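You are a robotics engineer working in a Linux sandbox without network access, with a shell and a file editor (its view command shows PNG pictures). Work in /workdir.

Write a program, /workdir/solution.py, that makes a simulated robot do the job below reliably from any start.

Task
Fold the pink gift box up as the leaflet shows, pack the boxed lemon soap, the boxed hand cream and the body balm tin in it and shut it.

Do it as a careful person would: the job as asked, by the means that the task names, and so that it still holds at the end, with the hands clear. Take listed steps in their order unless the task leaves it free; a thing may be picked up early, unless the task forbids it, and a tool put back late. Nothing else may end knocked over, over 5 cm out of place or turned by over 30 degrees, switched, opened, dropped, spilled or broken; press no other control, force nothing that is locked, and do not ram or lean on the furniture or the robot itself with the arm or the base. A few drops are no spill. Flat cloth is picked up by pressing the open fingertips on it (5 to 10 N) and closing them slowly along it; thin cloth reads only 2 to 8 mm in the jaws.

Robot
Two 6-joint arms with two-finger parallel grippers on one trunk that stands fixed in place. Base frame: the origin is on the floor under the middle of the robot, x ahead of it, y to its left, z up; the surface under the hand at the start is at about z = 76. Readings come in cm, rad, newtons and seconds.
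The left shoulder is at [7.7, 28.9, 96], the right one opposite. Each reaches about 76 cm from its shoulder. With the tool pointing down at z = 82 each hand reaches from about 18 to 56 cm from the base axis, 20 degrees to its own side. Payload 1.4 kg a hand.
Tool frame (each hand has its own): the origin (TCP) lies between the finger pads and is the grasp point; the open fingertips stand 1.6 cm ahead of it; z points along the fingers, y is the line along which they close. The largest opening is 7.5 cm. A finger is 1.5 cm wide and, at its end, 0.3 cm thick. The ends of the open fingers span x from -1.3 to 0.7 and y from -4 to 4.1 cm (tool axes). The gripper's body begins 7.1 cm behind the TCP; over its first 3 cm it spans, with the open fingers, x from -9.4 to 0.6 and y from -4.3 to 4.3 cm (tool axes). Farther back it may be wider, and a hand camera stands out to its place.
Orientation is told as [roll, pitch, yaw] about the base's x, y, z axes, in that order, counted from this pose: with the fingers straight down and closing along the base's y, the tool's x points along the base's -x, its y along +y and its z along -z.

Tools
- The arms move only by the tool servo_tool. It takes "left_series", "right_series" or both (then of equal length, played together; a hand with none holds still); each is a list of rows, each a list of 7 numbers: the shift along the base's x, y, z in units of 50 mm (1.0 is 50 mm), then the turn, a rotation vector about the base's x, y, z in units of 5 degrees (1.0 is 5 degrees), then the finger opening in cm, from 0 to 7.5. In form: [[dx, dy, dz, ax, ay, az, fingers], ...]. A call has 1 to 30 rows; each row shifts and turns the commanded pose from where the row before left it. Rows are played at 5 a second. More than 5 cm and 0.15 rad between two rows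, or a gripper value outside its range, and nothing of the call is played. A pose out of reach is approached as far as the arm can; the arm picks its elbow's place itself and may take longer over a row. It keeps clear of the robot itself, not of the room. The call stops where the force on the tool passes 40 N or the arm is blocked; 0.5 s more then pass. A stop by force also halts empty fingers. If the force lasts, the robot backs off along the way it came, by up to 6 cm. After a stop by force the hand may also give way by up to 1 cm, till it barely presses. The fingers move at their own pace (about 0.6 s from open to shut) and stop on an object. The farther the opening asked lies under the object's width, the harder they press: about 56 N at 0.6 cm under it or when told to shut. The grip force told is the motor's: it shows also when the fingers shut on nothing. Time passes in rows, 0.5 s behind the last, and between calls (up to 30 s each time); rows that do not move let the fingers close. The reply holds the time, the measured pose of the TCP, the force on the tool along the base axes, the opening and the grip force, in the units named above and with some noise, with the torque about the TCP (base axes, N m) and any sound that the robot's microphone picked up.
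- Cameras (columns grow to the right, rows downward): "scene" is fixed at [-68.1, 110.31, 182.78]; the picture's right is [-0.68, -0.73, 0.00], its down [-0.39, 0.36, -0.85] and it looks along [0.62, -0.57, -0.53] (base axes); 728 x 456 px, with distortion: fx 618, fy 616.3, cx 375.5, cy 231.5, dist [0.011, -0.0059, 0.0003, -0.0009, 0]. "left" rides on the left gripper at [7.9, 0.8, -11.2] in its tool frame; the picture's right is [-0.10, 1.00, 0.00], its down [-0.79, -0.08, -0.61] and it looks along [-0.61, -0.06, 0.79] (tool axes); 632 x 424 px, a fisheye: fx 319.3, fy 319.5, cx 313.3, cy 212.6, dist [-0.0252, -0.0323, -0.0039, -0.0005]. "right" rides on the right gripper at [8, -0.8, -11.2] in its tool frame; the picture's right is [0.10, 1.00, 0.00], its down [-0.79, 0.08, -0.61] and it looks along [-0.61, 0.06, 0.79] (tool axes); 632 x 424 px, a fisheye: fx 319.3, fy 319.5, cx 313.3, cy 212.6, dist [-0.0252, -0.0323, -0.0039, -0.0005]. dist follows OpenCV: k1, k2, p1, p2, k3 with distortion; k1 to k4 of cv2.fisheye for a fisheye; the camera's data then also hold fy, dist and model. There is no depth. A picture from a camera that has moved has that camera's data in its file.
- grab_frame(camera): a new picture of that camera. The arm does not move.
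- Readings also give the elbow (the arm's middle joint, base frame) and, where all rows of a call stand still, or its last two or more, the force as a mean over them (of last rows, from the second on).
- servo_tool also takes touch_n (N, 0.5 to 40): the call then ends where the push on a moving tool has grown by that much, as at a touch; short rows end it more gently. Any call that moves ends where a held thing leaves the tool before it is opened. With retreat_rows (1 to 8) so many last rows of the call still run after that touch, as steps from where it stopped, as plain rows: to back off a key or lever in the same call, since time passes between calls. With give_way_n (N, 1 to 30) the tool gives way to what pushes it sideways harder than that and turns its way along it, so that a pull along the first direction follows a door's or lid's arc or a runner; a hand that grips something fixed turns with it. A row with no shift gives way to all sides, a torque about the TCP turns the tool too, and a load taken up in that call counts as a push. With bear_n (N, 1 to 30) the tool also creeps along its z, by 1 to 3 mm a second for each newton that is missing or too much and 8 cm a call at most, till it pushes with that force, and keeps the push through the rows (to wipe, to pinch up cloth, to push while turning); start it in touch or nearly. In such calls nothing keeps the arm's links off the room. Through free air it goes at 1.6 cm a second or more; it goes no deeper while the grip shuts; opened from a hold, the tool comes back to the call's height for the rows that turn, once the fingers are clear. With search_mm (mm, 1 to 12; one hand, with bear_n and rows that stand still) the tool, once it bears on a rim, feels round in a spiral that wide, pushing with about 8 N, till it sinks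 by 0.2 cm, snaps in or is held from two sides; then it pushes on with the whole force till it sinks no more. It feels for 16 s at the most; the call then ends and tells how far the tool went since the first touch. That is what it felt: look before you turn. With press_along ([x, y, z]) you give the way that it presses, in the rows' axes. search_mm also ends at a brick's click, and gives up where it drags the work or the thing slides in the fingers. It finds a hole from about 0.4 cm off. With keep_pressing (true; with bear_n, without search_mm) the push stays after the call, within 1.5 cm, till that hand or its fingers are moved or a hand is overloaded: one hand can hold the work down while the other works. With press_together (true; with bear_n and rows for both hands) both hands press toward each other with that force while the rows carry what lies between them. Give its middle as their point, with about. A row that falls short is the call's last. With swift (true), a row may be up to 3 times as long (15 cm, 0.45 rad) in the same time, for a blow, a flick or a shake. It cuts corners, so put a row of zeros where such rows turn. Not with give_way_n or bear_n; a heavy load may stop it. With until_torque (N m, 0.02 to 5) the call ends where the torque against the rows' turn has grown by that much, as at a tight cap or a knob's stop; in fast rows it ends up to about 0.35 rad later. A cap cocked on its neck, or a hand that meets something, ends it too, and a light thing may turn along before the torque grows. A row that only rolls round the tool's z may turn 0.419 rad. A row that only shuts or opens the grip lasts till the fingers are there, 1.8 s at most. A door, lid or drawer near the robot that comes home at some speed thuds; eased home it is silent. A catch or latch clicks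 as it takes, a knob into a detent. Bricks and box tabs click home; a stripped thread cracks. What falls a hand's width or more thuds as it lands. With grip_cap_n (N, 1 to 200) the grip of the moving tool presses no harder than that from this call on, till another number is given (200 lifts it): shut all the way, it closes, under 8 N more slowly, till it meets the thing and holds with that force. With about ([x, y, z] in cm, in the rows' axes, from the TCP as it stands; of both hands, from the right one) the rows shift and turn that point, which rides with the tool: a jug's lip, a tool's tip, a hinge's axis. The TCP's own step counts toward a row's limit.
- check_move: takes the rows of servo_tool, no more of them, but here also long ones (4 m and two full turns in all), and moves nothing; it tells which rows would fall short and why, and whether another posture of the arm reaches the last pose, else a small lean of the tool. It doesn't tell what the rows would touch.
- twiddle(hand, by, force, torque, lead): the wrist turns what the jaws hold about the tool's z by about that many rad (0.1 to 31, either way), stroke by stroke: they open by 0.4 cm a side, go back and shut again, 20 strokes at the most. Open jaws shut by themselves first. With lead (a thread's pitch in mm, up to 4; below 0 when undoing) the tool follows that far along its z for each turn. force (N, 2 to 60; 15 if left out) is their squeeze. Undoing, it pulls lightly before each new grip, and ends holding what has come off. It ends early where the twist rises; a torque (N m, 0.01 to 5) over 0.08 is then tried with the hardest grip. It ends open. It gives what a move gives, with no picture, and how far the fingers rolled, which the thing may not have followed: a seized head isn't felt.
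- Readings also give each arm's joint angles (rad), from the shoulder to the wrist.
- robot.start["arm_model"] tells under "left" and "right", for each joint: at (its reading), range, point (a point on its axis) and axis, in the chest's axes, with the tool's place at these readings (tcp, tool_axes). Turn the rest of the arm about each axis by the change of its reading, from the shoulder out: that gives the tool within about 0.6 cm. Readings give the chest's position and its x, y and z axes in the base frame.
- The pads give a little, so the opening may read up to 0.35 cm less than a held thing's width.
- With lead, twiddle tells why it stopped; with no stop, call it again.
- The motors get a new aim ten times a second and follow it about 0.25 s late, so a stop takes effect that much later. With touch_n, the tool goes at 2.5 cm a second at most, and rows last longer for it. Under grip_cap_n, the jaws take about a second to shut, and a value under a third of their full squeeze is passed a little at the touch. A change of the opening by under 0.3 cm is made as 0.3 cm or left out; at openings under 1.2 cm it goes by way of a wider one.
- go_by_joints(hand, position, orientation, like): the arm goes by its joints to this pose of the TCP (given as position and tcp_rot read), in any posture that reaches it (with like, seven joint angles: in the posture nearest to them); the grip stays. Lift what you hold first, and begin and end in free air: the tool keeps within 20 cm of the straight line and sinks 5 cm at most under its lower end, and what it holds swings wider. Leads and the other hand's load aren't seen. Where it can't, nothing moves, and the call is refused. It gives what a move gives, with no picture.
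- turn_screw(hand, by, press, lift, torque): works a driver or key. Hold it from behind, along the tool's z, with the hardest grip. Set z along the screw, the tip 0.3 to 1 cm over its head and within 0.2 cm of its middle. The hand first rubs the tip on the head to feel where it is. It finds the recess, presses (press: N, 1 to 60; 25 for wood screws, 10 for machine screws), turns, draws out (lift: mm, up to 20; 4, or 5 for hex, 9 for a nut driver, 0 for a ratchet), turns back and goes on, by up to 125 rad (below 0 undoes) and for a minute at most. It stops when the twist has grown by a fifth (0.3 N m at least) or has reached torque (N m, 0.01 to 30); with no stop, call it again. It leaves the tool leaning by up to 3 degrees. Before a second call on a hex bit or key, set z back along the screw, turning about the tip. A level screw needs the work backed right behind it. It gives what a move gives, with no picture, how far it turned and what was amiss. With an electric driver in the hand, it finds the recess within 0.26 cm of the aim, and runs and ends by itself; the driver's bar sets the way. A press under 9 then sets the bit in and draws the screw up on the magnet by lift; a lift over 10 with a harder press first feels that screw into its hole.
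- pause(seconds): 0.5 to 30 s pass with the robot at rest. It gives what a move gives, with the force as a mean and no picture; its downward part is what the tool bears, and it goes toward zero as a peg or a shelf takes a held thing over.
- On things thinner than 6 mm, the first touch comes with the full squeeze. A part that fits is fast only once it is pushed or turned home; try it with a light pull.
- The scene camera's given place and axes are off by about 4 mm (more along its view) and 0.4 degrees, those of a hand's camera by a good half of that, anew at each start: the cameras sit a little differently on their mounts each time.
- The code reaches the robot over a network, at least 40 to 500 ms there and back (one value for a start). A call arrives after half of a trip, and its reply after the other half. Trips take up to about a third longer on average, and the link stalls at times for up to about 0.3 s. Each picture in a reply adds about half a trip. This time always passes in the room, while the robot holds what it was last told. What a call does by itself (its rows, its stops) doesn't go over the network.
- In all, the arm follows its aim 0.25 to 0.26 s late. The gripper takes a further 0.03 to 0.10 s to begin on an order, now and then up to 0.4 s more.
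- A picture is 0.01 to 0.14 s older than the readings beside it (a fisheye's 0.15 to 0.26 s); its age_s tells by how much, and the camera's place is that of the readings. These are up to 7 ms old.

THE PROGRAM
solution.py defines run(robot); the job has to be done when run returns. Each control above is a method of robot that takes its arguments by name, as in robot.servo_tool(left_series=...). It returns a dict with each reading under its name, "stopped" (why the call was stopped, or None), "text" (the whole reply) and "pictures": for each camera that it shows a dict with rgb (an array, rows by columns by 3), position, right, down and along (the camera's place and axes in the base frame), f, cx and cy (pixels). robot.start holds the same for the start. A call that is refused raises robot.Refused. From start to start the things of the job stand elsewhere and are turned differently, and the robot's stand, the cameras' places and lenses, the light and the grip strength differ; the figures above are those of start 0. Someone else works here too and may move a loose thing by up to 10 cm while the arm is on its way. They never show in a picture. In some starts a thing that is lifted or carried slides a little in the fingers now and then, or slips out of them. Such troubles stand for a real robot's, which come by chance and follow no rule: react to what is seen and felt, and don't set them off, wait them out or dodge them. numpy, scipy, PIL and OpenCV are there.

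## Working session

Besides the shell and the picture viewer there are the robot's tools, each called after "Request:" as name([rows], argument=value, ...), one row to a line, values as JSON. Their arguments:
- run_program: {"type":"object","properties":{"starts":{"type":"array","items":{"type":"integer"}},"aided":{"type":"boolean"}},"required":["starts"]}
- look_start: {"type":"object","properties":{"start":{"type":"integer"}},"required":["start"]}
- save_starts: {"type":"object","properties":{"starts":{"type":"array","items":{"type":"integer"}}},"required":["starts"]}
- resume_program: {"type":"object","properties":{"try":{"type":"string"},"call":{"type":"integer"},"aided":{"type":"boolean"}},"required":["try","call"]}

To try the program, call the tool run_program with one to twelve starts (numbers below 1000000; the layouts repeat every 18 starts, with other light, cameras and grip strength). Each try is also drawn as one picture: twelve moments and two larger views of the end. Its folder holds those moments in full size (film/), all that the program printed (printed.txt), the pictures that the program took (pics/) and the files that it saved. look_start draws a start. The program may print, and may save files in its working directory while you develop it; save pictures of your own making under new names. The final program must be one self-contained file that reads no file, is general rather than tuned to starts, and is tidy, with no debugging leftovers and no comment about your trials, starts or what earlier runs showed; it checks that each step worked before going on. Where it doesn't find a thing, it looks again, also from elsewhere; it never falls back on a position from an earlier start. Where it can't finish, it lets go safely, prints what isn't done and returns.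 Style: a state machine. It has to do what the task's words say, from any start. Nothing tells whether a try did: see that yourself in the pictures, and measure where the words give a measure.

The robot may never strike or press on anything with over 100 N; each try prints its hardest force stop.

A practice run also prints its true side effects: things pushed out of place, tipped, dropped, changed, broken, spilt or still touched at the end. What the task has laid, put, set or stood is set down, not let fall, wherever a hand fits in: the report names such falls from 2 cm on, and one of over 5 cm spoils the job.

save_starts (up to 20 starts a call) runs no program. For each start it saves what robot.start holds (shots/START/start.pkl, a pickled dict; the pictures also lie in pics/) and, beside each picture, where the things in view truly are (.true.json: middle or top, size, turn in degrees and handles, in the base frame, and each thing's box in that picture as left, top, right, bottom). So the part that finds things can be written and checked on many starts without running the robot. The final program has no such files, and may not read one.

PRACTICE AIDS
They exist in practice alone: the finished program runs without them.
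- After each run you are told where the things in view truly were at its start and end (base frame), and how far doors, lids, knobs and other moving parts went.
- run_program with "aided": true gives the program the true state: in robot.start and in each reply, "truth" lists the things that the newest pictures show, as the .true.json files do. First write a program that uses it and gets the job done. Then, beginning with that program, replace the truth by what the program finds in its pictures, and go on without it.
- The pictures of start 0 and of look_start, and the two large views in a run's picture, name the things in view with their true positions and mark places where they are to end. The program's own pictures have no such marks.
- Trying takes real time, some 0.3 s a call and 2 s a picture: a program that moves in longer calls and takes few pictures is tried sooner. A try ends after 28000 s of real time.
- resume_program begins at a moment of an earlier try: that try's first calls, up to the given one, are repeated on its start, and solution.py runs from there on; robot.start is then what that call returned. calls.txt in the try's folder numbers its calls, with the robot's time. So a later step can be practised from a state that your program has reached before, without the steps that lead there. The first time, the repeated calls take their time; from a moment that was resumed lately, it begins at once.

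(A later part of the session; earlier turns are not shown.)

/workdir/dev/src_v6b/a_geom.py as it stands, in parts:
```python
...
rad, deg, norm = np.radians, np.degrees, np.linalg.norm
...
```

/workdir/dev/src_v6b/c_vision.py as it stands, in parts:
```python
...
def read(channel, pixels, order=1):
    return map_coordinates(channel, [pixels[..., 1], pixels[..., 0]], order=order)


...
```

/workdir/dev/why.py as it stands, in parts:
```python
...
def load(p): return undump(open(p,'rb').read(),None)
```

```bash
cd /workdir; awk '/^## (WINGS|BACK_WALL)/{f=1} f' runs/113_start234/log.txt | cut -c1-200 | head -170
```

```text
## BACK_WALL @377 t710 fw89 wt88 iw91 Fs89 Ffe90 Fbe87 Ns89 Nfe90 Nbe86 Nw1? [ 32.2 -10.8   0. ] []
> carry_box left -1 [33. -7.  0.] @377 t710
  look@379 l 159/178 s11 e[0.  0.4 0.6] 
  look@390 l 159/176 s0 e[0.1 0.5 0.7] 
  = fw89 wt88 iw91 Fs89 Ffe90 Fbe87 Ns90 Nfe90 Nbe86 Nw1? [32.7 -7.6 -1. ]
> raise_lid @390 t724
> hold_tray @390 t724
  look@392 l 214/233 s3 e[0.1 0.4 0.8] 
  = fw89 wt88 iw91 Fs89 Ffe90 Fbe87 Ns90 Nfe90 Nbe86 Nw1? [32.7 -7.6  0. ]
  ? bw 9/22 sd2.7 40/-2 UNSEEN
  look@403 l 96/134 s26 e[-0.  -0.2 -0.2] 
  ? bw 9/22 sd2.7 40/-2 UNSEEN
  ? bw 66/86 sd1.7 41/39
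  look@405 r 76/115 s2 e[-0.2  0.1 -0.4] 
  ? bw 66/86 sd1.7 41/39
  = fw89 wt88 iw91 bw39 f1 Fs89? Ffe90? Fbe87? Ns92 Nfe90 Nbe88 Nw1 [32.8 -7.1  0. ]
## WINGS @405 t764 fw89 wt88 iw91 bw39 f1 Fs89? Ffe90? Fbe87? Ns92 Nfe90 Nbe88 Nw1 [32.8 -7.1  0. ] []
> hold_tray [ 34.  -2. -36.] 16 @407 t770
  look@411 l 79/96 s14 e[-0.5  0.6  0. ] 
  = fw89 wt88 iw91 bw38 f1? Fs89 Ffe90 Fbe87 Ns92 Nfe90 Nbe88 Nw1? [ 34.2  -2.5 -36. ]
> fold_wing -1 @411 t775
  look@414 r 72/79 s2 e[-0.5  0.6  0.1] 
  ? Nw 14/25 sd2.4 96/89
  look@425 r 299/337 s8 e[-0.1  0.1 -0.6] fw85/89 wt81/88 Nw96/89
  ? Nw 14/25 sd2.4 96/89
  = fw89 wt88 iw91 bw39 f-1 Fs89? Ffe90 Fbe87? Ns89 Nfe90 Nbe87 Nw89 [ 34.2  -2.5 -37. ]
> fold_wing 1 @425 t812
  look@427 r 151/157 s6 e[-0.2  0.  -0.6] fw86/89 wt79/88
  ? Fw 18/26 sd2.0 87/90
  look@438 r 215/248 s9 e[-0.7  0.1  0.2] fw83/89 wt78/88 f-1/-4
  ? Fw 18/26 sd2.0 87/90
  = fw89 wt88 iw92 bw39? f-4 Fs89? Ffe90 Fbe87? Fw90 Ns91 Nfe90 Nbe87 Nw89 [ 34.5  -2.4 -37. ]
## FLAP @438 t845 fw89 wt88 iw92 bw39? f-4 Fs89? Ffe90 Fbe87? Fw90 Ns91 Nfe90 Nbe87 Nw89 [ 34.5  -2.4 -37. ] []
> hold_tray [33. -2. -3.] @440 t851
  look@446 l 114/124 s10 e[-0.3  0.4 -0.4] fw83/89 wt78/88 f-1/-4
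  = fw89 wt88 iw92 bw39 f-4 Fs89 Ffe90 Fbe87 Fw90? Ns91 Nfe90 Nbe87 Nw89? [32.9 -1.9 -3. ]
> fold_flap @446 t857
  look@448 r 144/185 s7 e[-0.2  0.5 -0.1] fw84/89 wt78/88
  ? f 19/19 sd0.6 53/55
  look@456 r 190/226 s3 e[-0.2  0.4  0.1] wt73/88
  ? f 19/19 sd0.6 53/55
  = fw89 wt88 iw92 bw39? f55 Fs89? Ffe90 Fbe87? Fw90 Ns91 Nfe90 Nbe88 Nw89 [32.9 -1.9 -3. ]
  look@462 l 202/232 s11 e[0.2 0.1 0.2] wt72/88 Nbe84/88
## PACK @462 t893 fw89 wt88 iw92 bw39 f55 Fs89 Ffe90 Fbe87 Fw90? Ns92 Nfe90 Nbe88 Nw89? [32.9 -1.9 -3. ] []
> draw_nearer hand cream [68.8 -4.6 77.   1.6] @462 t893
  = fw89 wt88 iw92 bw39? f55? Fs89 Ffe90? Fbe87 Fw90 Ns92? Nfe90 Nbe88? Nw89? [32.9 -1.9 -3. ]
  look@476 r 45/47 s9 e[-0.1 -0.   0. ] 
  good hand cream [61.8 -4.7 76.7 84.7] [61.8, -4.5, 77.3] 84.0 0
  look@479 r 108/119 s3 e[-0.1 -0.1 -0.1] 
  good hand cream [61.8 -4.6 76.3 84.6] [61.8, -4.5, 77.3] 84.0 0
> pack_good hand cream [61.8 -4.6 76.3  1.5] @479 t929
  look@487 r 78/90 s2 e[-0.2 -0.1 -0.2] wt73/88
  = fw89 wt88 iw92 bw39 f55 Fs89 Ffe90? Fbe87 Fw90 Ns92? Nfe90 Nbe88? Nw89 [32.9 -1.9 -3. ]
  look@494 r 79/98 s3 e[-0.1 -0.1 -0.2] wt73/88
  good hand cream [ 45.1 -26.4  76.2  87.3] [45.2, -26.5, 77.3] 87.0 0
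  look@496 r 67/70 s4 e[-0.2 -0.1  0.8] wt72/88
  good hand cream [ 45.2 -26.4  76.1  87.1] [45.2, -26.5, 77.3] 87.0 0
> pack_good hand cream [ 45.2 -26.4  76.1   1.5] @496 t954
  look@504 r 86/122 s5 e[-0.2  0.3 -0.1] wt72/88
  = fw89 wt88 iw92 bw37 f55? Fs89 Ffe90 Fbe87 Fw90 Ns92 Nfe90 Nbe88 Nw89? [32.8 -1.9 -5. ]
  look@511 r 100/113 s5 e[-0.1  0.3 -0.2] wt72/88
  good hand cream [37.6 -1.9 76.2 84.9] [37.6, -2.2, 77.6] -95.0 0
> draw_nearer body balm tin [69.1  8.2 77.   0.6] @511 t980
  = fw89? wt88? iw92? bw37? f55 Fs89 Ffe90 Fbe87? Fw90 Ns92? Nfe90? Nbe88? Nw89 [32.8 -1.9 -5. ]
  look@523 l 0/0 s0 BAD e[-0.1  0.3 -0.2] 
  good body balm tin [63.8  9.6 76.6 14. ] [64.2, 9.2, 77.9] 89.0 19
  look@525 l 0/0 s0 BAD e[-0.1  0.3 -0.2] 
  good body balm tin [ 63.5   9.9  76.7 -35. ] [64.2, 9.2, 77.9] 89.0 19
> pack_good body balm tin [63.5  9.9 76.7 -0.6] @525 t1009
  look@533 l 176/182 s9 e[-0.1  0.1 -0.3] wt72/88
  = fw89 wt88 iw92 bw37? f55 Fs89 Ffe90 Fbe87 Fw90 Ns92? Nfe90 Nbe88? Nw89 [32.8 -1.9 -5. ]
  look@540 l 159/168 s4 e[-0.1  0.1 -0.4] wt72/88
  good body balm tin [ 47.9   8.3  75.8 -16.1] [47.9, 8.2, 77.2] 44.0 0
  look@543 l 79/82 s1 e[-0.1  0.1 -0.3] wt72/88
  good body balm tin [47.9  8.4 75.8 -0.2] [47.9, 8.2, 77.2] 44.0 0
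> pack_good body balm tin [47.9  8.4 75.8 -0. ] @543 t1038
  look@552 l 113/130 s1 e[-0.1  0.1 -0.3] wt72/88
  = fw89 wt88 iw92 bw37 f55 Fs89 Ffe90 Fbe87 Fw90? Ns92 Nfe90 Nbe88 Nw89? [32.8 -1.9 -5. ]
  look@558 l 100/117 s2 e[-0.3  0.2 -0.5] wt72/88
  good body balm tin [29.9  1.9 76.3  4.4] [30.3, 1.8, 77.5] -127.0 0
> draw_nearer lemon soap [ 68.3 -18.5  76.9   1.6] @558 t1063
  = fw89 wt88 iw92 bw37? f55? Fs89? Ffe90 Fbe87? Fw90 Ns92? Nfe90 Nbe88? Nw89? [32.8 -1.9 -5. ]
  look@571 r 40/44 s0 e[-0.3  0.2 -0.6] wt72/88
  good lemon soap [ 62.8 -18.7  76.6  91.5] [62.9, -18.8, 77.9] 90.0 15
  look@574 r 0/0 s0 BAD e[-0.3  0.2 -0.6] wt72/88
  good lemon soap [ 62.6 -18.9  76.6  89.3] [62.9, -18.8, 77.9] 90.0 15
> pack_good lemon soap [ 62.6 -18.9  76.6   1.6] @574 t1098
  look@583 r 165/205 s0 e[ 0.3  0.2 -0.3] wt72/88
  = fw89 wt88 iw92 bw37 f55? Fs89 Ffe90 Fbe87 Fw90? Ns92 Nfe90 Nbe88 Nw89? [32.8 -1.9 -5. ]
  look@590 r 154/202 s4 e[ 0.3  0.1 -0.4] wt72/88
  good lemon soap [30.1 -5.4 76.2 -4.7] [30.1, -5.5, 77.6] 175.0 0
## LID @590 t1121 fw89 wt88 iw92 bw37 f55? Fs89 Ffe90 Fbe87 Fw90? Ns92 Nfe90 Nbe88 Nw89? [32.8 -1.9 -5. ] []
> shut_lid @590 t1121
  look@594 l 173/249 s43 e[ 0.  -0.1  0.6] wt72/88
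  look@598 r 53/63 s7 e[-0.1 -0.2  0.3] wt72/88
  FORCE 612 [ 1. 33.]
  FORCE 613 [ 2. 34.]
  FORCE 614 [ 2. 34.]
  FORCE 615 [ 1. 33.]
  FORCE 616 [ 2. 33.]
  FORCE 617 [ 0. 33.]
  = fw89 wt86 iw93 bw75 l26 f63 Fs89? Ffe90? Fbe88 Fw90 Ns89? Nfe90 Nbe88 Nw77 [33.1  1.9  0. ]
> lid_stays_shut @626 t1185
  ? l 65/129 sd3.2 23/26
  look@631 l 231/306 s27 e[-0.1 -0.1  0.1] wt72/86 f59/63
  ? l 65/129 sd3.2 23/26
  = fw89 wt86 iw93 bw45 l26? f63 Fs89 Ffe90 Fbe87 Fw90? Ns89 Nfe90 Nbe87 Nw77? [33.1  1.9  0. ]
> carry_box left -1 [33. -6.  0.] @631 t1190
  look@633 l 180/201 s1 e[-0.2 -0.1 -0. ] wt72/86 Nw90/77
  look@643 l 160/182 s0 e[-0.2 -0.1 -0.2] wt72/86 Nw90/77
  = fw89 wt86 iw93 bw45 l20 f63 Fs89? Ffe90 Fbe87? Fw90? Ns89 Nfe90 Nbe87 Nw77 [33.3 -5.6  1. ]
> shut_lid @643 t1208
  look@646 l 163/243 s1 e[-0.2 -0.1 -0.1] wt72/86 Nw90/77
  look@650 r 83/88 s2 e[-0.2 -0.1 -0.1] wt72/86 Nw90/77
  FORCE 664 [ 2. 34.]
  TEXT 665 stopped in row 2 (right hand): the force on the tool passed its limit at 42 [0.0, 6.96] [1. 2.]
Setback: stopped in row 2 (right hand): the force on the tool passed its limit at 42 N (the readings are from after the stop); the commanded pose is now the measured one.
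## RECOVER @665 t1247 fw89 wt86 iw93 bw89 l32 f90? Fs89? Ffe90 Fbe90 Fw90 Ns89 Nfe90 Nbe90 Nw76? [32.6 -1.3  4. ] [0.0, 6.96]
  TEXT 672 resync right [-1.   0.2  1.1] [ 0.1 -0.1  0.1]
  look@677 r 196/207 s12 e[-0.2  0.  -0.2] wt72/86 bw101/44 l79/20 f70/63 Nw90/76
  look@681 l 178/217 s9 e[-0.2  0.  -0.4] wt72/86 l78/14 f81/53 Nfe79/90
## LID @681 t1278 fw89 wt86 iw93 bw33? l14 f53 Fs89 Ffe90 Fbe87 Fw90? Ns89 Nfe90 Nbe87 Nw76? [32.6 -1.3  5. ] []
> lid_stays_shut @681 t1278
  ? l 73/175 sd2.0 41/14 UNSEEN
  look@684 l 172/306 s10 e[-0.2  0.  -0.4] wt72/86 l54/14 f70/53 Nfe79/90 Nw90/76
  ? l 73/175 sd2.0 41/14 UNSEEN
  ? l 78/86 sd3.3 13/14 UNSEEN
  look@686 l 87/100 s63 BAD e[-0.2  0.  -0.4] wt72/86 bw52/33 l54/14 f70/53 Nw90/76
  ? l 78/86 sd3.3 13/14 UNSEEN
  ? l 100/101 sd3.2 12/14 UNSEEN
  look@688 l 104/106 s66 BAD e[-0.2  0.  -0.4] wt72/86 bw52/33 l54/14 f70/53 Nw90/76
  ? l 100/101 sd3.2 12/14 UNSEEN
  ? l 99/99 sd1.0 79/14
  look@691 l 217/298 s6 e[-0.1 -0.  -0.5] wt72/86 bw100/33 l79/14 f70/53 Nw90/76
  ? l 99/99 sd1.0 79/14
  = fw89? wt86 iw93 bw33 l14 f53 Fs89 Ffe90? Fbe87 Fw90 Ns89 Nfe90? Nbe87 Nw76 [32.6 -1.3  5. ]
> lid_stays_shut @691 t1307
  ? l 73/130 sd3.1 16/14
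  look@695 l 170/260 s23 e[-0.1  0.  -0.4] wt73/86 f64/53 Nfe78/90 Nw90/76
  ? l 73/130 sd3.1 16/14
  = fw89 wt86 iw93 bw33? l14 f53 Fs89 Ffe90 Fbe87? Fw90? Ns89 Nfe90 Nbe87 Nw76 [32.6 -1.3  5. ]
> shut_lid @695 t1317
  look@697 l 155/243 s2 e[-0.1  0.  -0.3] wt73/86 f63/53 Nfe79/90
  look@700 r 76/95 s5 e[-0.2 -0.1 -0.4] wt73/86 f62/53 Nfe78/90 Nw94/76
  FORCE 713 [ 3. 32.]
  TEXT 714 stopped in row 3 (right hand): the force on the tool passed its limit at 40 [0.0, 7.04] [0. 1.]
Setback: stopped in row 3 (right hand): the force on the tool passed its limit at 40 N (the readings are from after the stop); the commanded pose is now the measured one.
## RECOVER @714 t1353 fw89 wt86 iw94 bw90 l40 f78 Fs89? Ffe90 Fbe90 Fw90 Ns89? Nfe90 Nbe90 Nw76? [32.4  1.2  7. ] [0.0, 7.04]
  look@726 l 213/237 s29 e[-0.2 -0.1  0. ] wt73/86 l23/18 Nfe81/90
  look@730 r 208/230 s6 e[-0.2 -0.   0.2] wt73/86
## LID @730 t1386 fw89? wt86 iw94 bw38 l18 f63 Fs89 Ffe90? Fbe87 Fw90 Ns89 Nfe90? Nbe87 Nw76 [32.4  1.3  6. ] []
> carry_box left -1 [33. -6.  0.] @730 t1386
  look@734 l 153/182 s2 e[-0.2 -0.1  0.3] wt73/86 Ffe80/90 Nfe80/90
  look@744 l 150/185 s1 e[-0.2  0.   0.2] wt73/86 Ffe82/90 Nfe80/90
  = fw90 wt86 iw94 bw38 l18 f63 Fs89? Ffe90 Fbe87? Fw90? Ns89 Nfe90 Nbe87 Nw76 [33.2 -5.9  0. ]
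Stopped: shutting the lid was tried 3 times. Not done: the lid is shut.
END LID calls 747 sim 1418 real 1272 fw90 wt86 iw94 bw38 l18 f63 Fs89? Ffe90 Fbe87? Fw90 Ns89? Nfe90 Nbe87 Nw76
```

```bash
cd /workdir; cat src/f_lid.py; cat src/b_box.py | sed -n 1,110p
```

```text
# ---------------------------------------------------------------- the back wall and the lid

LID_PANELS = ('back wall', 'lid', 'flap')
TRAY_GRASP, LID_VIEW = Goal(vec(-SIDE_CREASE, 4, 2.8), hand(-90, 0, -27)), Goal(vec(-2, 12, 14), hand(0, 0, -38))
BEHIND_WALL, UPPER_FINGER, LOWER_FINGER = vec(2, -8.9, 3.3), finger_toward(hand(), V, 7.26), finger_toward(hand(), -V, 7.)


def lid_frame(wall, lid):
    """The lid's crease, the way along the lid and the way out of its inner face, for two crease angles."""
    return (vec(0, -8.65, HALF_CARD) + 5.11 * polar(-V, UP, wall), polar(-V, UP, wall + lid), polar(-V, UP, wall + lid + 90))


def hold_tray(bot, pose=None, tilt=0.):
    """Have the near side in the left hand, with the box at some pose: tipped up, or pressed on the table."""
    arm = bot.left
    if arm.hold != 'side':
        take_side(arm, NEAR, TRAY_GRASP)
    if pose is not None:
        shift_box(arm, TRAY_GRASP, pose, tilt)
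        if not tilt:
            arm.move(Goal(arm.where(), TRAY_GRASP.R, -12 * UP))
        arm.glance()


def raise_lid(bot):
    """Tip the box up, put a finger under the lid, and swing the back wall up as the box comes down."""
    left, right = bot.arms

    def tipped(tilt, torque=ZERO):
        return Goal(tilted(tilt, TRAY_GRASP.at), rx(-rad(tilt)) @ TRAY_GRASP.R, torque=torque)

    def under(tilt, wall, lid, gap, force=0., lean=45):
        crease, along, inward = lid_frame(wall, lid)
        return Goal(tilted(tilt, crease + 16 * along - gap * inward), hand(-75, 15, lean), force * inward)

    hold_tray(bot)
    right.fly(vec(0, -38, 9), hand(-75, 15, 30), opening=SHUT)
    left.move(*(tipped(tilt, -.07 * U) for tilt in (10, 20, 27)))
    right.move(under(27, -3, -2, 5), speed=2)
    bot.play({left: left.way([tipped(18), tipped(9), TRAY_GRASP._replace(force=-12 * UP)], spin=.05),
              right: right.way([under(18, 15, 8, 1.5, 1), under(9, 35, 12, .5, 1), under(0, 52, 12, .3, 1)])})
    right.move(under(0, 70, 10, .3, 1, 40), under(0, 90, 14, .3, 1, 40))
    bot.wait(4)
    right.move(under(0, 70, 10, .3, 0, 40), under(0, 50, 4, 3, 0, 40), under(0, 30, 0, 4, 0, 40))
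    bot.belief.expect('back wall', 38, 8)
    bot.belief.expect('lid', 0, 4)
    for name in ('flap', wing_name(FAR), wing_name(NEAR)):
        bot.belief.expect(name, None, 1)
    bot.belief.loosen(.7, 2.5, 2)
    left.inspect('back wall', {'back wall': 5})


def fold_wing(bot, su, most=158):
    """Pinch a wing from above and swing it far in over the lid."""
    arm, name = bot.right, wing_name(su)

    def grasp(angle, wall=None, twist=0.):
        box = bot.box
        crease, along, inward = lid_frame(box['back wall'] if wall is None else wall, box['lid'])
        out, tip = polar(su * U, inward, angle), rx(-rad(box['base']))
        z, x = -polar(along, out, 5), -polar(out, along, -5)
        return Goal(tilted(box['base'], crease + WING_CREASE * su * U + 13.2 * along + 3.7 * out),
                    tip @ np.array([x, np.cross(z, x), z]).T, torque=tip @ np.cross(U, inward) * su * twist)

    def drawn_back(goal, distance):
        return goal._replace(at=goal.at - distance * goal.R[:, 2])

    arm.hover(*drawn_back(grasp(bot.box[name]), 5.5)[:2], opening=OPEN)
    start, wall = bot.box[name], bot.box['back wall']
    arm.move(drawn_back(grasp(start), 3), speed=2)
    arm.follow(grasp(start), speed=1, tolerance=.3, repeats=2)
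    pinch(arm, name)
    raised = wall + 10 * (su == FAR)
    arm.move(*(grasp(a, np.interp(a, (start, start + 60), (wall, raised)), .18) for a in np.linspace(start, most, 12)[1:]))
    bot.wait(4)
    arm.move(*map(grasp, np.linspace(most, 95, 6)[1:]))
    arm.grip(3.)
    arm.move(drawn_back(grasp(95), 6), speed=2.5)
    bot.belief.expect(name, 90, 6)
    bot.belief.loosen(.4, 1.5, 2.5)
    arm.inspect(name, {name: 55}, from_here=False)


def fold_flap(bot, most=108):
    """Pinch the flap by its end and bend it in; it is left springy, so that it will hold the lid shut."""
    arm = bot.right

    def grasp(wall, lid, angle, back=0., torque=ZERO):
        crease, along, inward = lid_frame(wall, lid)
        out = polar(along, inward, angle)
        R = np.array([-U, np.cross(out, U), -out]).T @ ry(rad(-25))
        return Goal(crease + LID * along + 2.3 * out + 2 * U - back * R[:, 2], R, torque=torque)

    def angles():
        return vec(bot.box['back wall'], bot.box['lid'], bot.box['flap'])

    arm.hover(*grasp(*angles(), back=6)[:2], opening=OPEN)
    start, bent = angles(), vec(24, 5, most)
    rest = vec(start[0] + 3, start[1], 55)
    arm.follow(grasp(*start), speed=1, tolerance=.3, repeats=2)
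    pinch(arm, 'flap')
    arm.move(*(grasp(*a, torque=-.15 * U) for a in np.linspace(start, bent, 9)[1:]))
    bot.wait(4)
    arm.move(*(grasp(*a) for a in np.linspace(bent, rest, 7)[1:]))
    arm.grip(5.)
    arm.move(grasp(*rest, back=6))
    bot.belief.expect('flap', 55, 7)
    bot.belief.loosen(.4, 1.5, 3)
    arm.inspect('flap', {'flap': 25})


def lid_is_down(box):
    return box['back wall'] > 80 and box['back wall'] + box['lid'] > 174


def expect_lid(belief, angles, spread):
    for name, angle in zip(LID_PANELS, angles):
        belief.expect(name, angle, spread)


def bring_lid_over(bot):
    """Get the right hand's lower finger behind the upright back wall and its upper finger on the lid."""
    arm, R, wall, lid = bot.right, hand(0, 0, 55), bot.box['back wall'], bot.box['lid']

    def on_lid(wall, least, distance, force=1., gap=0.):
        crease, along, inward = lid_frame(wall, max(lid, least))
        return Goal(crease + distance * along - (HALF_CARD + gap) * inward + BEHIND_WALL * U, R, force * inward)

    if lid < 30:
        arm.hover(on_lid(wall, 0, 15.5, gap=2.5).at, R, UPPER_FINGER, 7.)
        arm.move(on_lid(wall + 5, 0, 15.5, .5), on_lid(max(wall, 60), 3, 15), on_lid(max(wall, 78), 8, 13), on_lid(89, 14, 10, 1.5),
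                 pad=UPPER_FINGER)
        arm.move(on_lid(90, 26, 8, 2.5), on_lid(90, 36, 6.8, 3), pad=UPPER_FINGER, speed=.8)
    else:
        arm.hover(BEHIND_WALL - 10 * V + 2 * UP, R, LOWER_FINGER, 7.)
        arm.follow(*(Goal(BEHIND_WALL - gap * V, R) for gap in (6, 3, 1.5)), pad=LOWER_FINGER, repeats=0)
    arm.follow(Goal(BEHIND_WALL, R), pad=LOWER_FINGER, repeats=1)
    for lean in (48, 42):
        arm.move(Goal(BEHIND_WALL, hand(0, 0, lean), vec(0, 1, -2), -.15 * U), pad=LOWER_FINGER, spin=.04)


def shut_lid(bot):
    """The right hand brings the lid over while the left one tucks its flap in; then the lid is pressed home."""
    left, right = bot.arms
    stop = hand(0, 0, -50)

    def pusher(v, z):
        return Goal(vec(-2, v, z), LID_VIEW.R)

    def on_flap(gape, angle, distance, gap=.15):
        crease, along, inward = lid_frame(90, 90 - gape)
        return pusher(*(crease + LID * along + distance * polar(along, inward, angle)
                        + (HALF_CARD + gap) * polar(along, inward, angle - 90) - .9 * V * (angle > 105))[1:])

    right.park()
    left.hover(vec(-2, 11, 6), stop, opening=SHUT)
    left.follow(Goal(vec(-2, 9.1, 3.8), stop), repeats=1)
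    left.hold = 'box'
    bring_lid_over(bot)
    left.move(pusher(13, 5), pusher(12.5, 11.5), on_flap(26, 55, 3.7, .8))
    for lean, *flap in ((39, 26, 60, 3.7), (39, 26, 85, 3.6), (39, 26, 110, 3.5), (39, 26, 112, 3.4),
                        (33, 19, 110, 3.2), (28, 13, 108, 2.8), (25, 10, 104, 2.1), (23, 9, 104, 1.8)):
        goals = {right: (Goal(BEHIND_WALL, hand(0, 0, lean)), LOWER_FINGER), left: (on_flap(*flap), ZERO)}
        bot.play({arm: arm.way([goal], pad, speed=.5, spin=.05, give=arm.present_give()) for arm, (goal, pad) in goals.items()})
    right.follow(Goal(vec(2, -2.3, 6.1), hand(0, 0, 23)), pad=UPPER_FINGER, repeats=2)
    left.move(pusher(9, 7.5), pusher(11, 9))
    right.move(Goal(BEHIND_WALL, hand(0, 0, 18), -4 * UP, -.3 * U), pad=LOWER_FINGER, spin=.04)
    left.move(pusher(8, 9), pusher(6.5, 6.8))
    left.follow(pusher(6.5, 5.9), pusher(6.5, 5.3), repeats=2)
    bot.wait(4)
    right.move(Goal(BEHIND_WALL + vec(0, -3, 8), hand(0, 0, 15)), pad=LOWER_FINGER, speed=2)
    left.move(pusher(8, 9), LID_VIEW)
    left.hold = None
    expect_lid(bot.belief, (90, 90, 90), 4)
    bot.belief.loosen(1, 4)


def lid_stays_shut(bot):
    """With both hands off the box, only pink card may show where the lid belongs, and its rim has to lie low."""
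    bot.right.park()
    bot.left.fly(LID_VIEW.at, LID_VIEW.R, opening=SHUT)
    view, top = bot.view(LEFT), bot.box.world(grid(range(-6, 7), range(-6, 7), [WALL]))
    covered = (read(view.pink, view.project(top[view.sees(top)])) > .5).mean() > .9
    if not covered:
        expect_lid(bot.belief, (52, 54, 70), 8)
    ajar = [dict(zip(LID_PANELS, angles)) for angles in ((60, 40, 60), (75, 58, 74), (85, 72, 70))]
    bot.left.inspect('lid', *ajar)
    if covered and not lid_is_down(bot.box):
        expect_lid(bot.belief, (90, 90, 90), 4)
        bot.left.inspect('lid', *ajar, from_here=False)
    return covered and lid_is_down(bot.box)


# ---------------------------------------------------------------- the box

HALF_CARD = 0.135
SIDE_CREASE, WALL_CREASE, EAR_CREASE, WING_CREASE = 9.15, 8.68, 8.35, 8.7
SIDE_HEIGHT, WALL, WALL_TOP, INNER_WALL, LID = 5.14, 5.12, 0.7, 4.9, 16.27
FAR, NEAR, FRONT, BACK = 1, -1, 1, -1


def side_name(su):
    return ('far' if su == FAR else 'near') + ' side'


def ear_name(su, sv):
    return ('far' if su == FAR else 'near') + (' front' if sv == FRONT else ' back') + ' ear'


def wing_name(su):
    return ('far' if su == FAR else 'near') + ' wing'


def blank_panels():
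    """name: (parent, a point of its crease, the way out from the crease, outline) on the flat blank."""
    def mirrored(*half):
        return np.array(half + tuple((-u, v) for u, v in half[::-1]))

    panels = {
        'base': (None, ZERO, V, mirrored((9.15, -8.68), (9.15, 8.68))),
        'front wall': ('base', 8.68 * V, V, mirrored((9.33, 8.68), (9.33, 13.78))),
        'wall top': ('front wall', 13.78 * V, V, mirrored((8.9, 13.78), (8.9, 14.48))),
        'inner wall': ('wall top', 14.48 * V, V, mirrored((8.9, 14.48), (8.63, 19.38))),
        'back wall': ('base', -8.68 * V, -V, mirrored((9.17, -13.83), (9.17, -8.68))),
        'lid': ('back wall', -13.83 * V, -V, mirrored((8.7, -30.1), (8.7, -13.83))),
        'flap': ('lid', -30.1 * V, -V, mirrored((7.03, -34.3), (8.24, -30.1)))}
    side = np.array([(9.15, -8.35), (14.29, -8.35), (14.29, 8.35), (9.15, 8.35)])
    ear = np.array([(9.5, 8.35), (14.12, 8.35), (14.12, 12.2), (13.1, 14.28), (9.5, 14.28)])
    wing = np.array([(8.7, -14.5), (10.33, -15.15), (11.85, -16.87), (13, -19.2), (13, -27.78), (8.7, -29.43)])
    for su in (FAR, NEAR):
        panels[side_name(su)] = ('base', SIDE_CREASE * su * U, su * U, side * [su, 1])
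        for sv in (FRONT, BACK):
            panels[ear_name(su, sv)] = (side_name(su), EAR_CREASE * sv * V, sv * V, ear * [su, sv])
        panels[wing_name(su)] = ('lid', WING_CREASE * su * U, su * U, wing * [su, 1])
    return panels


class Blank:
    """The die-cut card: its panels, and points sampled over their faces and along their rims."""

    def __init__(self):
        self.panels = blank_panels()
        self.names = list(self.panels)
        count = len(self.names)
        self.parent = [p and self.names.index(p) for p, *_ in self.panels.values()]
        self.crease = np.array([p[1] for p in self.panels.values()])
        self.axis = np.cross([p[2] for p in self.panels.values()], UP)
        self.carried = np.eye(count)
        for i in range(1, count):
            self.carried[i] += self.carried[self.parent[i]]
        self.sides = np.zeros((count, 6, 3))
        rims = []
        for i, (*_, outline) in enumerate(self.panels.values()):
            for k, (a, b) in enumerate(zip(outline, np.roll(outline, -1, 0))):
                length, along = norm(b - a), unit(b - a)
                out = vec(along[1], -along[0])
                out *= np.sign(out @ (a - outline.mean(0)))
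                self.sides[i, k] = *out, -out @ a
                rims += [(i, *(a + t * along), 0, *out, 0) for t in np.arange(.45, length - .3, .55)]
        rims = np.array(rims)
        rims = rims[(rims[:, 2] < 19) | (np.abs(np.abs(rims[:, 1]) - 5) > 2)]  # not at the two tabs
        self.rim_panel, self.rim, self.rim_out = rims[:, 0].astype(int), rims[:, 1:4], rims[:, 4:]
        self.rim_cut = ~self.covering(self.rim + .05 * self.rim_out).any(1)
        spots = grid(np.arange(-14, 14.1, 1.4), np.arange(-34, 19.5, 1.4), [0])
        inside, self.face_panel = np.nonzero(self.covering(spots))
        self.face = spots[inside]

    def covering(self, points):
        """Which panels cover each point of the flat blank."""
        return (np.einsum('pkj,nj->npk', self.sides[..., :2], points[:, :2]) + self.sides[..., 2] <= 0).all(2)


BLANK = Blank()
BOX_SIZE = 3 + len(BLANK.names)
FRONT_EDGE = (WALL_CREASE + HALF_CARD) * V


def crease_index(name):
    return 3 + BLANK.names.index(name)


class Box:
    """The box for one state: x, y, its turn, the tilt of its base and the angle of each crease."""

    def __init__(self, state):
        self.state = state[:BOX_SIZE].copy()
        self.place, self.axes = np.r_[state[:2], TABLE], rz(state[2])

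    def __getitem__(self, name):
        return deg(self.state[crease_index(name)])

    def moved(self, pose):
        return Box(np.r_[pose, self.state[3:]])

    def world(self, points):
        return self.place + np.asarray(points, float) @ self.axes.T

    def local(self, points):
        return (points - self.place) @ self.axes

    def frames(self):
```

View /workdir/runs/113_start234/film.png

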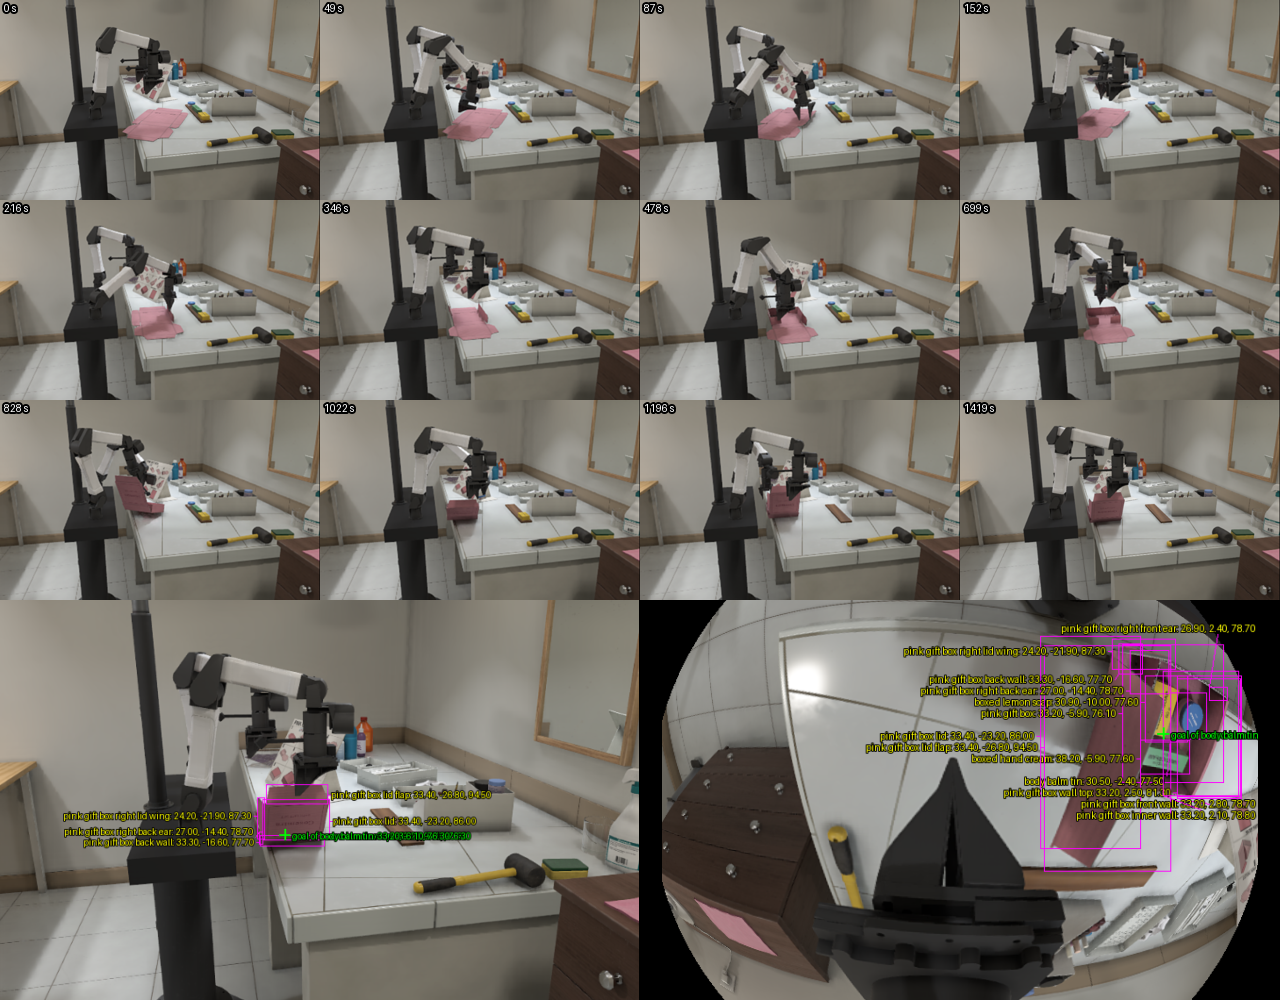

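```bash
cd /workdir/dev; export OMP_NUM_THREADS=1; cat > lidstat.py <<'E'
import glob,re,pickle,numpy as np,sys
for f in sorted(glob.glob('/workdir/runs/*/log.txt')):
    n,s=map(int,re.findall(r'(\d+)_start(\d+)',f)[0])
    if n<int(sys.argv[1]): continue
    L=open(f).read().split('\n')
    try: T=pickle.load(open(f[:-7]+'takes.pkl','rb'))
    except Exception: T=[]
    for i,l in enumerate(L):
        if l.startswith('> shut_lid'):
            c=int(re.findall(r'@(\d+)',l)[0]); prev=[x for x in L[:i] if x.startswith(('  = ','## '))][-1]
            nxt=[x for x in L[i:] if x.startswith(('  = ','## '))][0]
            g=lambda x:' '.join(re.findall(r'\b(?:Ns|Fs|Nw|Fw|Nbe|Fbe|bw|l)-?\d+',x))
            F=[np.linalg.norm(t['arms'][1]['force']) for t in T if c+8<t['n']<c+26]
            print(n,s,g(prev),re.findall(r'\[.*?\]',prev)[:1],'->',' '.join(re.findall(r'\b(?:Nw|Fw|bw|l)-?\d+',nxt)),'F%.0f'%max(F) if F else '')
E
python3 lidstat.py 80
```

```text
80 40 bw39 Fs89 Fbe85 Fw90 Ns90 Nbe87 Nw89 ['[33.1 -2.2 -3. ]'] -> bw90 l93 Fw90 Nw89 
80 43 bw38 Fs89 Fbe86 Fw90 Ns90 Nbe87 Nw88 ['[32.9 -2.  -3. ]'] -> bw88 l94 Fw90 Nw88 
80 45 bw39 Fs89 Fbe88 Fw90 Ns90 Nbe87 Nw88 ['[33.  -1.6 -3. ]'] -> bw88 l95 Fw89 Nw88 
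80 46 bw39 Fs89 Fbe87 Fw90 Ns90 Nbe86 Nw89 ['[32.7 -2.  -3. ]'] -> bw90 l92 Fw90 Nw89 
80 48 bw38 Fs89 Fbe86 Fw91 Ns90 Nbe87 Nw90 ['[32.  -8.1 -5. ]'] -> bw90 l92 Fw90 Nw90 
82 54 bw37 Fs89 Fbe88 Fw91 Ns91 Nbe88 Nw90 ['[32.4 -1.6 -6. ]'] -> bw89 l93 Fw90 Nw90 
82 56 bw38 Fs89 Fbe85 Fw90 Ns90 Nbe87 Nw90 ['[33.  -2.1 -3. ]'] -> bw88 l95 Fw89 Nw89 
82 57 bw38 Fs89 Fbe87 Fw91 Ns90 Nbe87 Nw89 ['[32.8 -1.9 -3. ]'] -> bw88 l94 Fw90 Nw89 
82 59 bw39 Fs89 Fbe87 Fw91 Ns90 Nbe88 Nw90 ['[32.9 -1.7 -3. ]'] -> bw88 l94 Fw90 Nw90 
82 60 bw40 Fs89 Fbe85 Fw90 Ns90 Nbe87 Nw90 ['[33.9 -2.  -3. ]'] -> bw90 l92 Fw90 Nw90 
82 62 bw39 Fs89 Fbe86 Fw93 Ns90 Nbe87 Nw89 ['[32.8 -2.1 -3. ]'] -> bw89 l92 Fw93 Nw88 
83 65 bw38 Fs89 Fbe87 Fw91 Ns90 Nbe87 Nw89 ['[33.3 -7.7 -5. ]'] -> bw89 l92 Fw90 Nw89 
83 67 bw40 Fs89 Fbe88 Fw90 Ns90 Nbe87 Nw89 ['[32.7 -2.1 -3. ]'] -> bw88 l93 Fw90 Nw89 
83 68 bw38 Fs89 Fbe87 Fw90 Ns90 Nbe87 Nw90 ['[32.8 -1.9 -5. ]'] -> bw90 l93 Fw90 Nw89 
83 69 bw39 Fs89 Fbe87 Fw90 Ns90 Nbe87 Nw89 ['[33.4 -2.1 -3. ]'] -> bw90 l92 Fw90 Nw89 
83 70 bw38 Fs89 Fbe85 Fw90 Ns89 Nbe87 Nw89 ['[33.1 -5.9  0. ]'] -> bw90 l92 Fw90 Nw89 
83 71 bw39 Fs89 Fbe87 Fw90 Ns90 Nbe87 Nw89 ['[33.1 -6.   0. ]'] -> bw90 l92 Fw90 Nw89 
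95 73 bw38 Fs89 Fbe86 Fw94 Ns90 Nbe86 Nw89 ['[33.5 -5.9  0. ]'] -> bw90 l92 Fw93 Nw89 
95 76 bw40 Fs89 Fbe87 Fw90 Ns90 Nbe87 Nw89 ['[32.9 -1.5 -3. ]'] -> bw88 l95 Fw90 Nw89 
95 79 bw40 Fs89 Fbe87 Fw91 Ns90 Nbe87 Nw90 ['[33.2 -1.8 -3. ]'] -> bw89 l92 Fw90 Nw90 
95 81 bw39 Fs89 Fbe87 Fw90 Ns90 Nbe87 Nw86 ['[33.  -1.5 -3. ]'] -> bw88 l93 Fw89 Nw88 
95 81 bw88 l93 Fs89 Fbe90 Fw89 Ns90 Nbe90 Nw88 ['[32.9 -1.8 -1. ]'] -> bw88 l94 Fw89 Nw88 
95 82 bw39 Fs89 Fbe86 Fw90 Ns90 Nbe86 Nw89 ['[31.9 -2.4 -3. ]'] -> bw88 l93 Fw89 Nw89 
95 84 bw39 Fs89 Fbe87 Fw90 Ns89 Nbe86 Nw89 ['[32.2 -7.8 -5. ]'] -> bw88 l94 Fw90 Nw89 
106 85 bw39 Fs89 Fbe86 Fw90 Ns90 Nbe87 Nw89 ['[33.1 -2.2 -3. ]'] -> bw89 l93 Fw90 Nw89 F10
106 86 bw39 Fs89 Fbe86 Fw91 Ns90 Nbe88 Nw90 ['[33. -2. -3.]'] -> bw90 l93 Fw90 Nw89 F7
106 88 bw38 Fs89 Fbe86 Fw89 Ns90 Nbe86 Nw89 ['[32.9 -6.   0. ]'] -> bw87 l91 Fw89 Nw89 F5
107 100 bw30 l-2 Fs89 Fbe86 Fw91 Ns89 Nbe84 Nw91 ['[35.8 -3.7 -8. ]'] -> bw62 l27 Fw91 Nw91 F13
107 100 bw45 l24 Fs89 Fbe87 Fw91 Ns89 Nbe87 Nw91 ['[33.1 -4.3  1. ]'] -> bw90 l92 Fw91 Nw91 F5
107 105 bw34 l-1 Fs89 Fbe88 Fw89 Ns89 Nbe86 Nw89 ['[34.2 -4.3 -4. ]'] -> bw90 l91 Fw89 Nw89 F14
107 107 bw35 Fs89 Fbe86 Fw89 Ns89 Nbe87 Nw88 ['[33.  -5.6  0. ]'] -> bw88 l94 Fw89 Nw88 F10
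110 90 bw37 Fs89 Fbe87 Fw90 Ns90 Nbe88 Nw90 ['[33.  -6.2  0. ]'] -> bw90 l92 Fw90 Nw90 F6
111 216 bw37 Fs89 Fbe87 Fw90 Ns92 Nbe88 Nw90 ['[32.9 -2.3 -5. ]'] -> bw89 l92 Fw89 Nw90 F6
111 217 bw40 Fs89 Fbe86 Fw90 Ns90 Nbe88 Nw89 ['[33.6 -6.   0. ]'] -> bw89 l92 Fw90 Nw89 F6
111 220 bw40 Fs89 Fbe87 Fw90 Ns90 Nbe87 Nw89 ['[32.8 -1.9 -3. ]'] -> bw89 l92 Fw90 Nw89 F6
111 226 bw40 Fs89 Fbe87 Fw90 Ns90 Nbe87 Nw89 ['[32.9 -2.3 -3. ]'] -> bw89 l92 Fw90 Nw89 F9
111 228 bw38 Fs89 Fbe87 Fw90 Ns89 Nbe87 Nw90 ['[33.3 -8.2 -5. ]'] -> bw88 l94 Fw90 Nw90 F5
111 229 bw40 Fs89 Fbe87 Fw90 Ns90 Nbe88 Nw90 ['[32.9 -1.8 -2. ]'] -> bw90 l92 Fw90 Nw89 F4
111 230 bw39 Fs89 Fbe87 Fw90 Ns90 Nbe87 Nw92 ['[33.4 -5.8  0. ]'] -> bw89 l92 Fw90 Nw92 F8
111 231 bw40 Fs89 Fbe87 Fw90 Ns90 Nbe87 Nw89 ['[33.2 -2.2 -2. ]'] -> bw89 l92 Fw90 Nw88 F7
111 233 bw38 Fs89 Fbe87 Fw90 Ns90 Nbe86 Nw89 ['[33.1 -5.8  1. ]'] -> bw90 l92 Fw90 Nw89 F5
113 234 bw37 Fs89 Fbe87 Fw90 Ns92 Nbe88 Nw89 ['[32.8 -1.9 -5. ]'] -> bw75 l26 Fw90 Nw77 F34
113 234 bw45 l20 Fs89 Fbe87 Fw90 Ns89 Nbe87 Nw77 ['[33.3 -5.6  1. ]'] -> bw89 l32 Fw90 Nw76 F34
113 234 bw33 l14 Fs89 Fbe87 Fw90 Ns89 Nbe87 Nw76 ['[32.6 -1.3  5. ]'] -> bw90 l40 Fw90 Nw76 F32
113 236 bw40 Fs89 Fbe87 Fw90 Ns90 Nbe87 Nw89 ['[32.7 -1.9 -3. ]'] -> bw88 l93 Fw90 Nw89 F5
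113 237 bw39 Fs89 Fbe87 Fw90 Ns90 Nbe87 Nw89 ['[33.  -2.3 -3. ]'] -> bw89 l93 Fw90 Nw89 F5
113 239 bw39 Fs89 Fbe87 Fw90 Ns90 Nbe87 Nw88 ['[33.3 -5.5  1. ]'] -> bw90 l92 Fw90 Nw88 F6
113 240 bw40 Fs89 Fbe87 Fw90 Ns90 Nbe87 Nw90 ['[32.9 -2.  -2. ]'] -> bw89 l92 Fw90 Nw89 F5
113 241 bw40 Fs89 Fbe86 Fw90 Ns90 Nbe87 Nw93 ['[32.9 -1.6 -3. ]'] -> bw89 l91 Fw90 Nw92 F5
113 242 bw40 Fs89 Fbe86 Fw90 Ns90 Nbe87 Nw89 ['[33. -2. -3.]'] -> bw89 l92 Fw89 Nw88 F6
113 243 bw38 Fs89 Fbe87 Fw90 Ns89 Nbe87 Nw89 ['[33.2 -1.8 -3. ]'] -> bw90 l91 Fw90 Nw89 F5
113 245 bw39 Fs89 Fbe87 Fw90 Ns90 Nbe87 Nw89 ['[33.3 -5.6  0. ]'] -> bw90 l92 Fw90 Nw89 F6
113 250 bw39 Fs89 Fbe87 Fw90 Ns90 Nbe88 Nw89 ['[33.4 -5.8  1. ]'] -> bw88 l92 Fw89 Nw89 F7
```

```bash
cd /workdir; sed -n 1,135p src/e_fold.py
```

```text
# ---------------------------------------------------------------- holding and moving the box

def finger_toward(R, toward, opening):
    """The inner face of that finger of a hand which lies toward some direction."""
    return np.sign(R[:, 1] @ toward) * opening / 2 * V


def pinch(arm, what):
    arm.grip(SHUT)
    if not arm.holds_card():
        raise Setback(f'the fingers missed the {what}')


def hold_down(arm, u, v, force, R=None):
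    """Pin the box to the table with the shut fingertips."""
    if arm.hold != (u, v):
        R = hand(-90 * SIDE[arm.name], 0, -35 * SIDE[arm.name]) if R is None else R
        if arm.bot.other(arm).hold != 'side':
            arm.bot.other(arm).park()
        arm.rise(9.5 if arm.hold else 0)
        arm.hover(vec(u, v, 10), R, opening=SHUT)
        arm.move(Goal(vec(u, v, 2.5), R), speed=2.5)
        arm.move(Goal(vec(u, v, .5), R), Goal(vec(u, v, .3), R, -force * UP), speed=.6)
        arm.hold = u, v


def drag_blank(bot, name, u, travel):
    """Slide the flat blank under two pressed fingertips, which slip on it for part of their way."""
    arm, R, travel = bot.arm(name), hand(0, 5), travel @ bot.box.axes
    start = vec(u, -5 - .3 * travel[1], .27)
    bot.other(arm).park()
    arm.hover(start + 6 * UP, R, opening=7.)
    arm.follow(Goal(start + UP, R), speed=2, repeats=1)
    arm.move(Goal(start, R, -10 * UP), speed=.5)
    force = 4.5 * unit(travel) - 10 * UP
    arm.move(Goal(start, R, force), Goal(start + travel, R, force), speed=1)
    arm.move(Goal(arm.where(), R), Goal(start + travel + 6 * UP, R), speed=2)
    bot.belief.state[:2] += .6 * (bot.box.axes @ travel)[:2]
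    bot.belief.loosen(.5 + .2 * norm(travel), 5)
    arm.glance()


def take_side(arm, su, grasp):
    arm.bot.other(arm).park()
    arm.rise(9.5 if arm.hold else 0)
    arm.hover(grasp.at + 6 * UP, grasp.R, opening=4.5)
    arm.follow(grasp, speed=2, tolerance=.3, repeats=2)
    pinch(arm, side_name(su))
    arm.hold, arm.grasp = 'side', grasp


def shift_box(arm, grasp, pose, tilt=0.):
    """Take the box, held by a side, to a pose."""
    belief, goal = arm.bot.belief, Goal(tilted(tilt, grasp.at), rx(-rad(tilt)) @ grasp.R)
    arm.move(goal)
    belief.state[POSE] = pose
    belief.expect('base', tilt, 2 if tilt else .2)
    arm.move(goal)
    arm.follow(goal, speed=1.5, repeats=1)
    belief.loosen(.7, 3)


def release_side(arm):
    at, R = arm.pose()
    arm.move(Goal(at, R))
    arm.grip(4.)
    arm.rise(9.5)
    arm.bot.belief.loosen(.5, 2)
    arm.glance()


def side_arm(bot, su):
    return bot.right if su == FAR else bot.left


def carry_box(bot, name, su, pose):
    arm = bot.arm(name)
    grasp = Goal(vec(SIDE_CREASE * su, 2 * SIDE[name], 3.4), hand(-90 * SIDE[name]))
    take_side(arm, su, grasp)
    shift_box(arm, grasp, pose)
    release_side(arm)


# ---------------------------------------------------------------- the sides and their ears

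def loosen_far_side(bot):
    """Give the flat side a first bend: one finger presses behind its crease, the other lifts its edge."""
    arm, name, spot = bot.right, side_name(FAR), vec(SIDE_CREASE + SIDE_HEIGHT - 7.07, -3.5, 0)

    def heel(opening):
        return finger_toward(hand(90), -U, opening + .54)

    bot.left.park()
    arm.hover(spot + 6 * UP, hand(90, -2), heel(OPEN), OPEN)
    arm.follow(Goal(spot + 1.2 * UP, hand(90, -2)), pad=heel(OPEN), speed=2)
    arm.move(Goal(spot + .27 * UP, hand(90, -2), -6 * UP, .15 * V), pad=heel(OPEN), speed=.4)
    spot = arm.where(heel(OPEN))
    arm.move(Goal(spot, hand(90, -2), -22 * UP, .35 * V), pad=heel(OPEN))
    arm.grip(SHUT, 14, rows=6)
    for angle in (8, 14, 18):
        if arm.width > 5.5:
            pad = heel(arm.width)
            arm.move(Goal(vec(*arm.where(pad)[:2], spot[2]), hand(90, angle), -22 * UP, -.3 * V), pad=pad, spin=.03)
            bot.wait(angle / 6)
    arm.move(Goal(spot + .3 * UP, arm.pose()[1]), Goal(spot + 6 * UP, hand(90, 12)), pad=heel(OPEN), opening=OPEN, speed=2, cap=FULL_GRIP)
    bot.belief.loosen(.4, 1.5)
    bot.belief.expect(name, max(8, bot.box[name] + 3), 5)
    arm.glance()


def loosen_near_side(bot, most=45):
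    """Pin the near side to the table and swing the base up from it by the far side, like the cover of a book."""
    left, right = bot.arms
    crease, grasp = vec(-SIDE_CREASE, 0, HALF_CARD), Goal(vec(SIDE_CREASE, -5, 3.4), hand(90, 0, 25))

    def swung(angle, force=0.):
        R = ry(-rad(angle))
        return Goal(crease + R @ (grasp.at - crease), R @ grasp.R, force * R[:, 2])

    take_side(right, FAR, grasp)
    hold_down(left, -10.6, 4, 15)
    right.move(*(swung(angle, 2) for angle in np.linspace(0, most, 5)[1:]))
    bot.wait(4)
    right.move(swung(.7 * most), swung(.4 * most))
    left.rise(9.5)
    right.move(swung(.2 * most), grasp)
    bot.belief.expect(side_name(NEAR), .4 * most, 7)
    for name in ('back wall', 'lid', wing_name(NEAR)):
        bot.belief.expect(name, None, 3)
    release_side(right)
    left.inspect(side_name(NEAR), {side_name(NEAR): 3})
```

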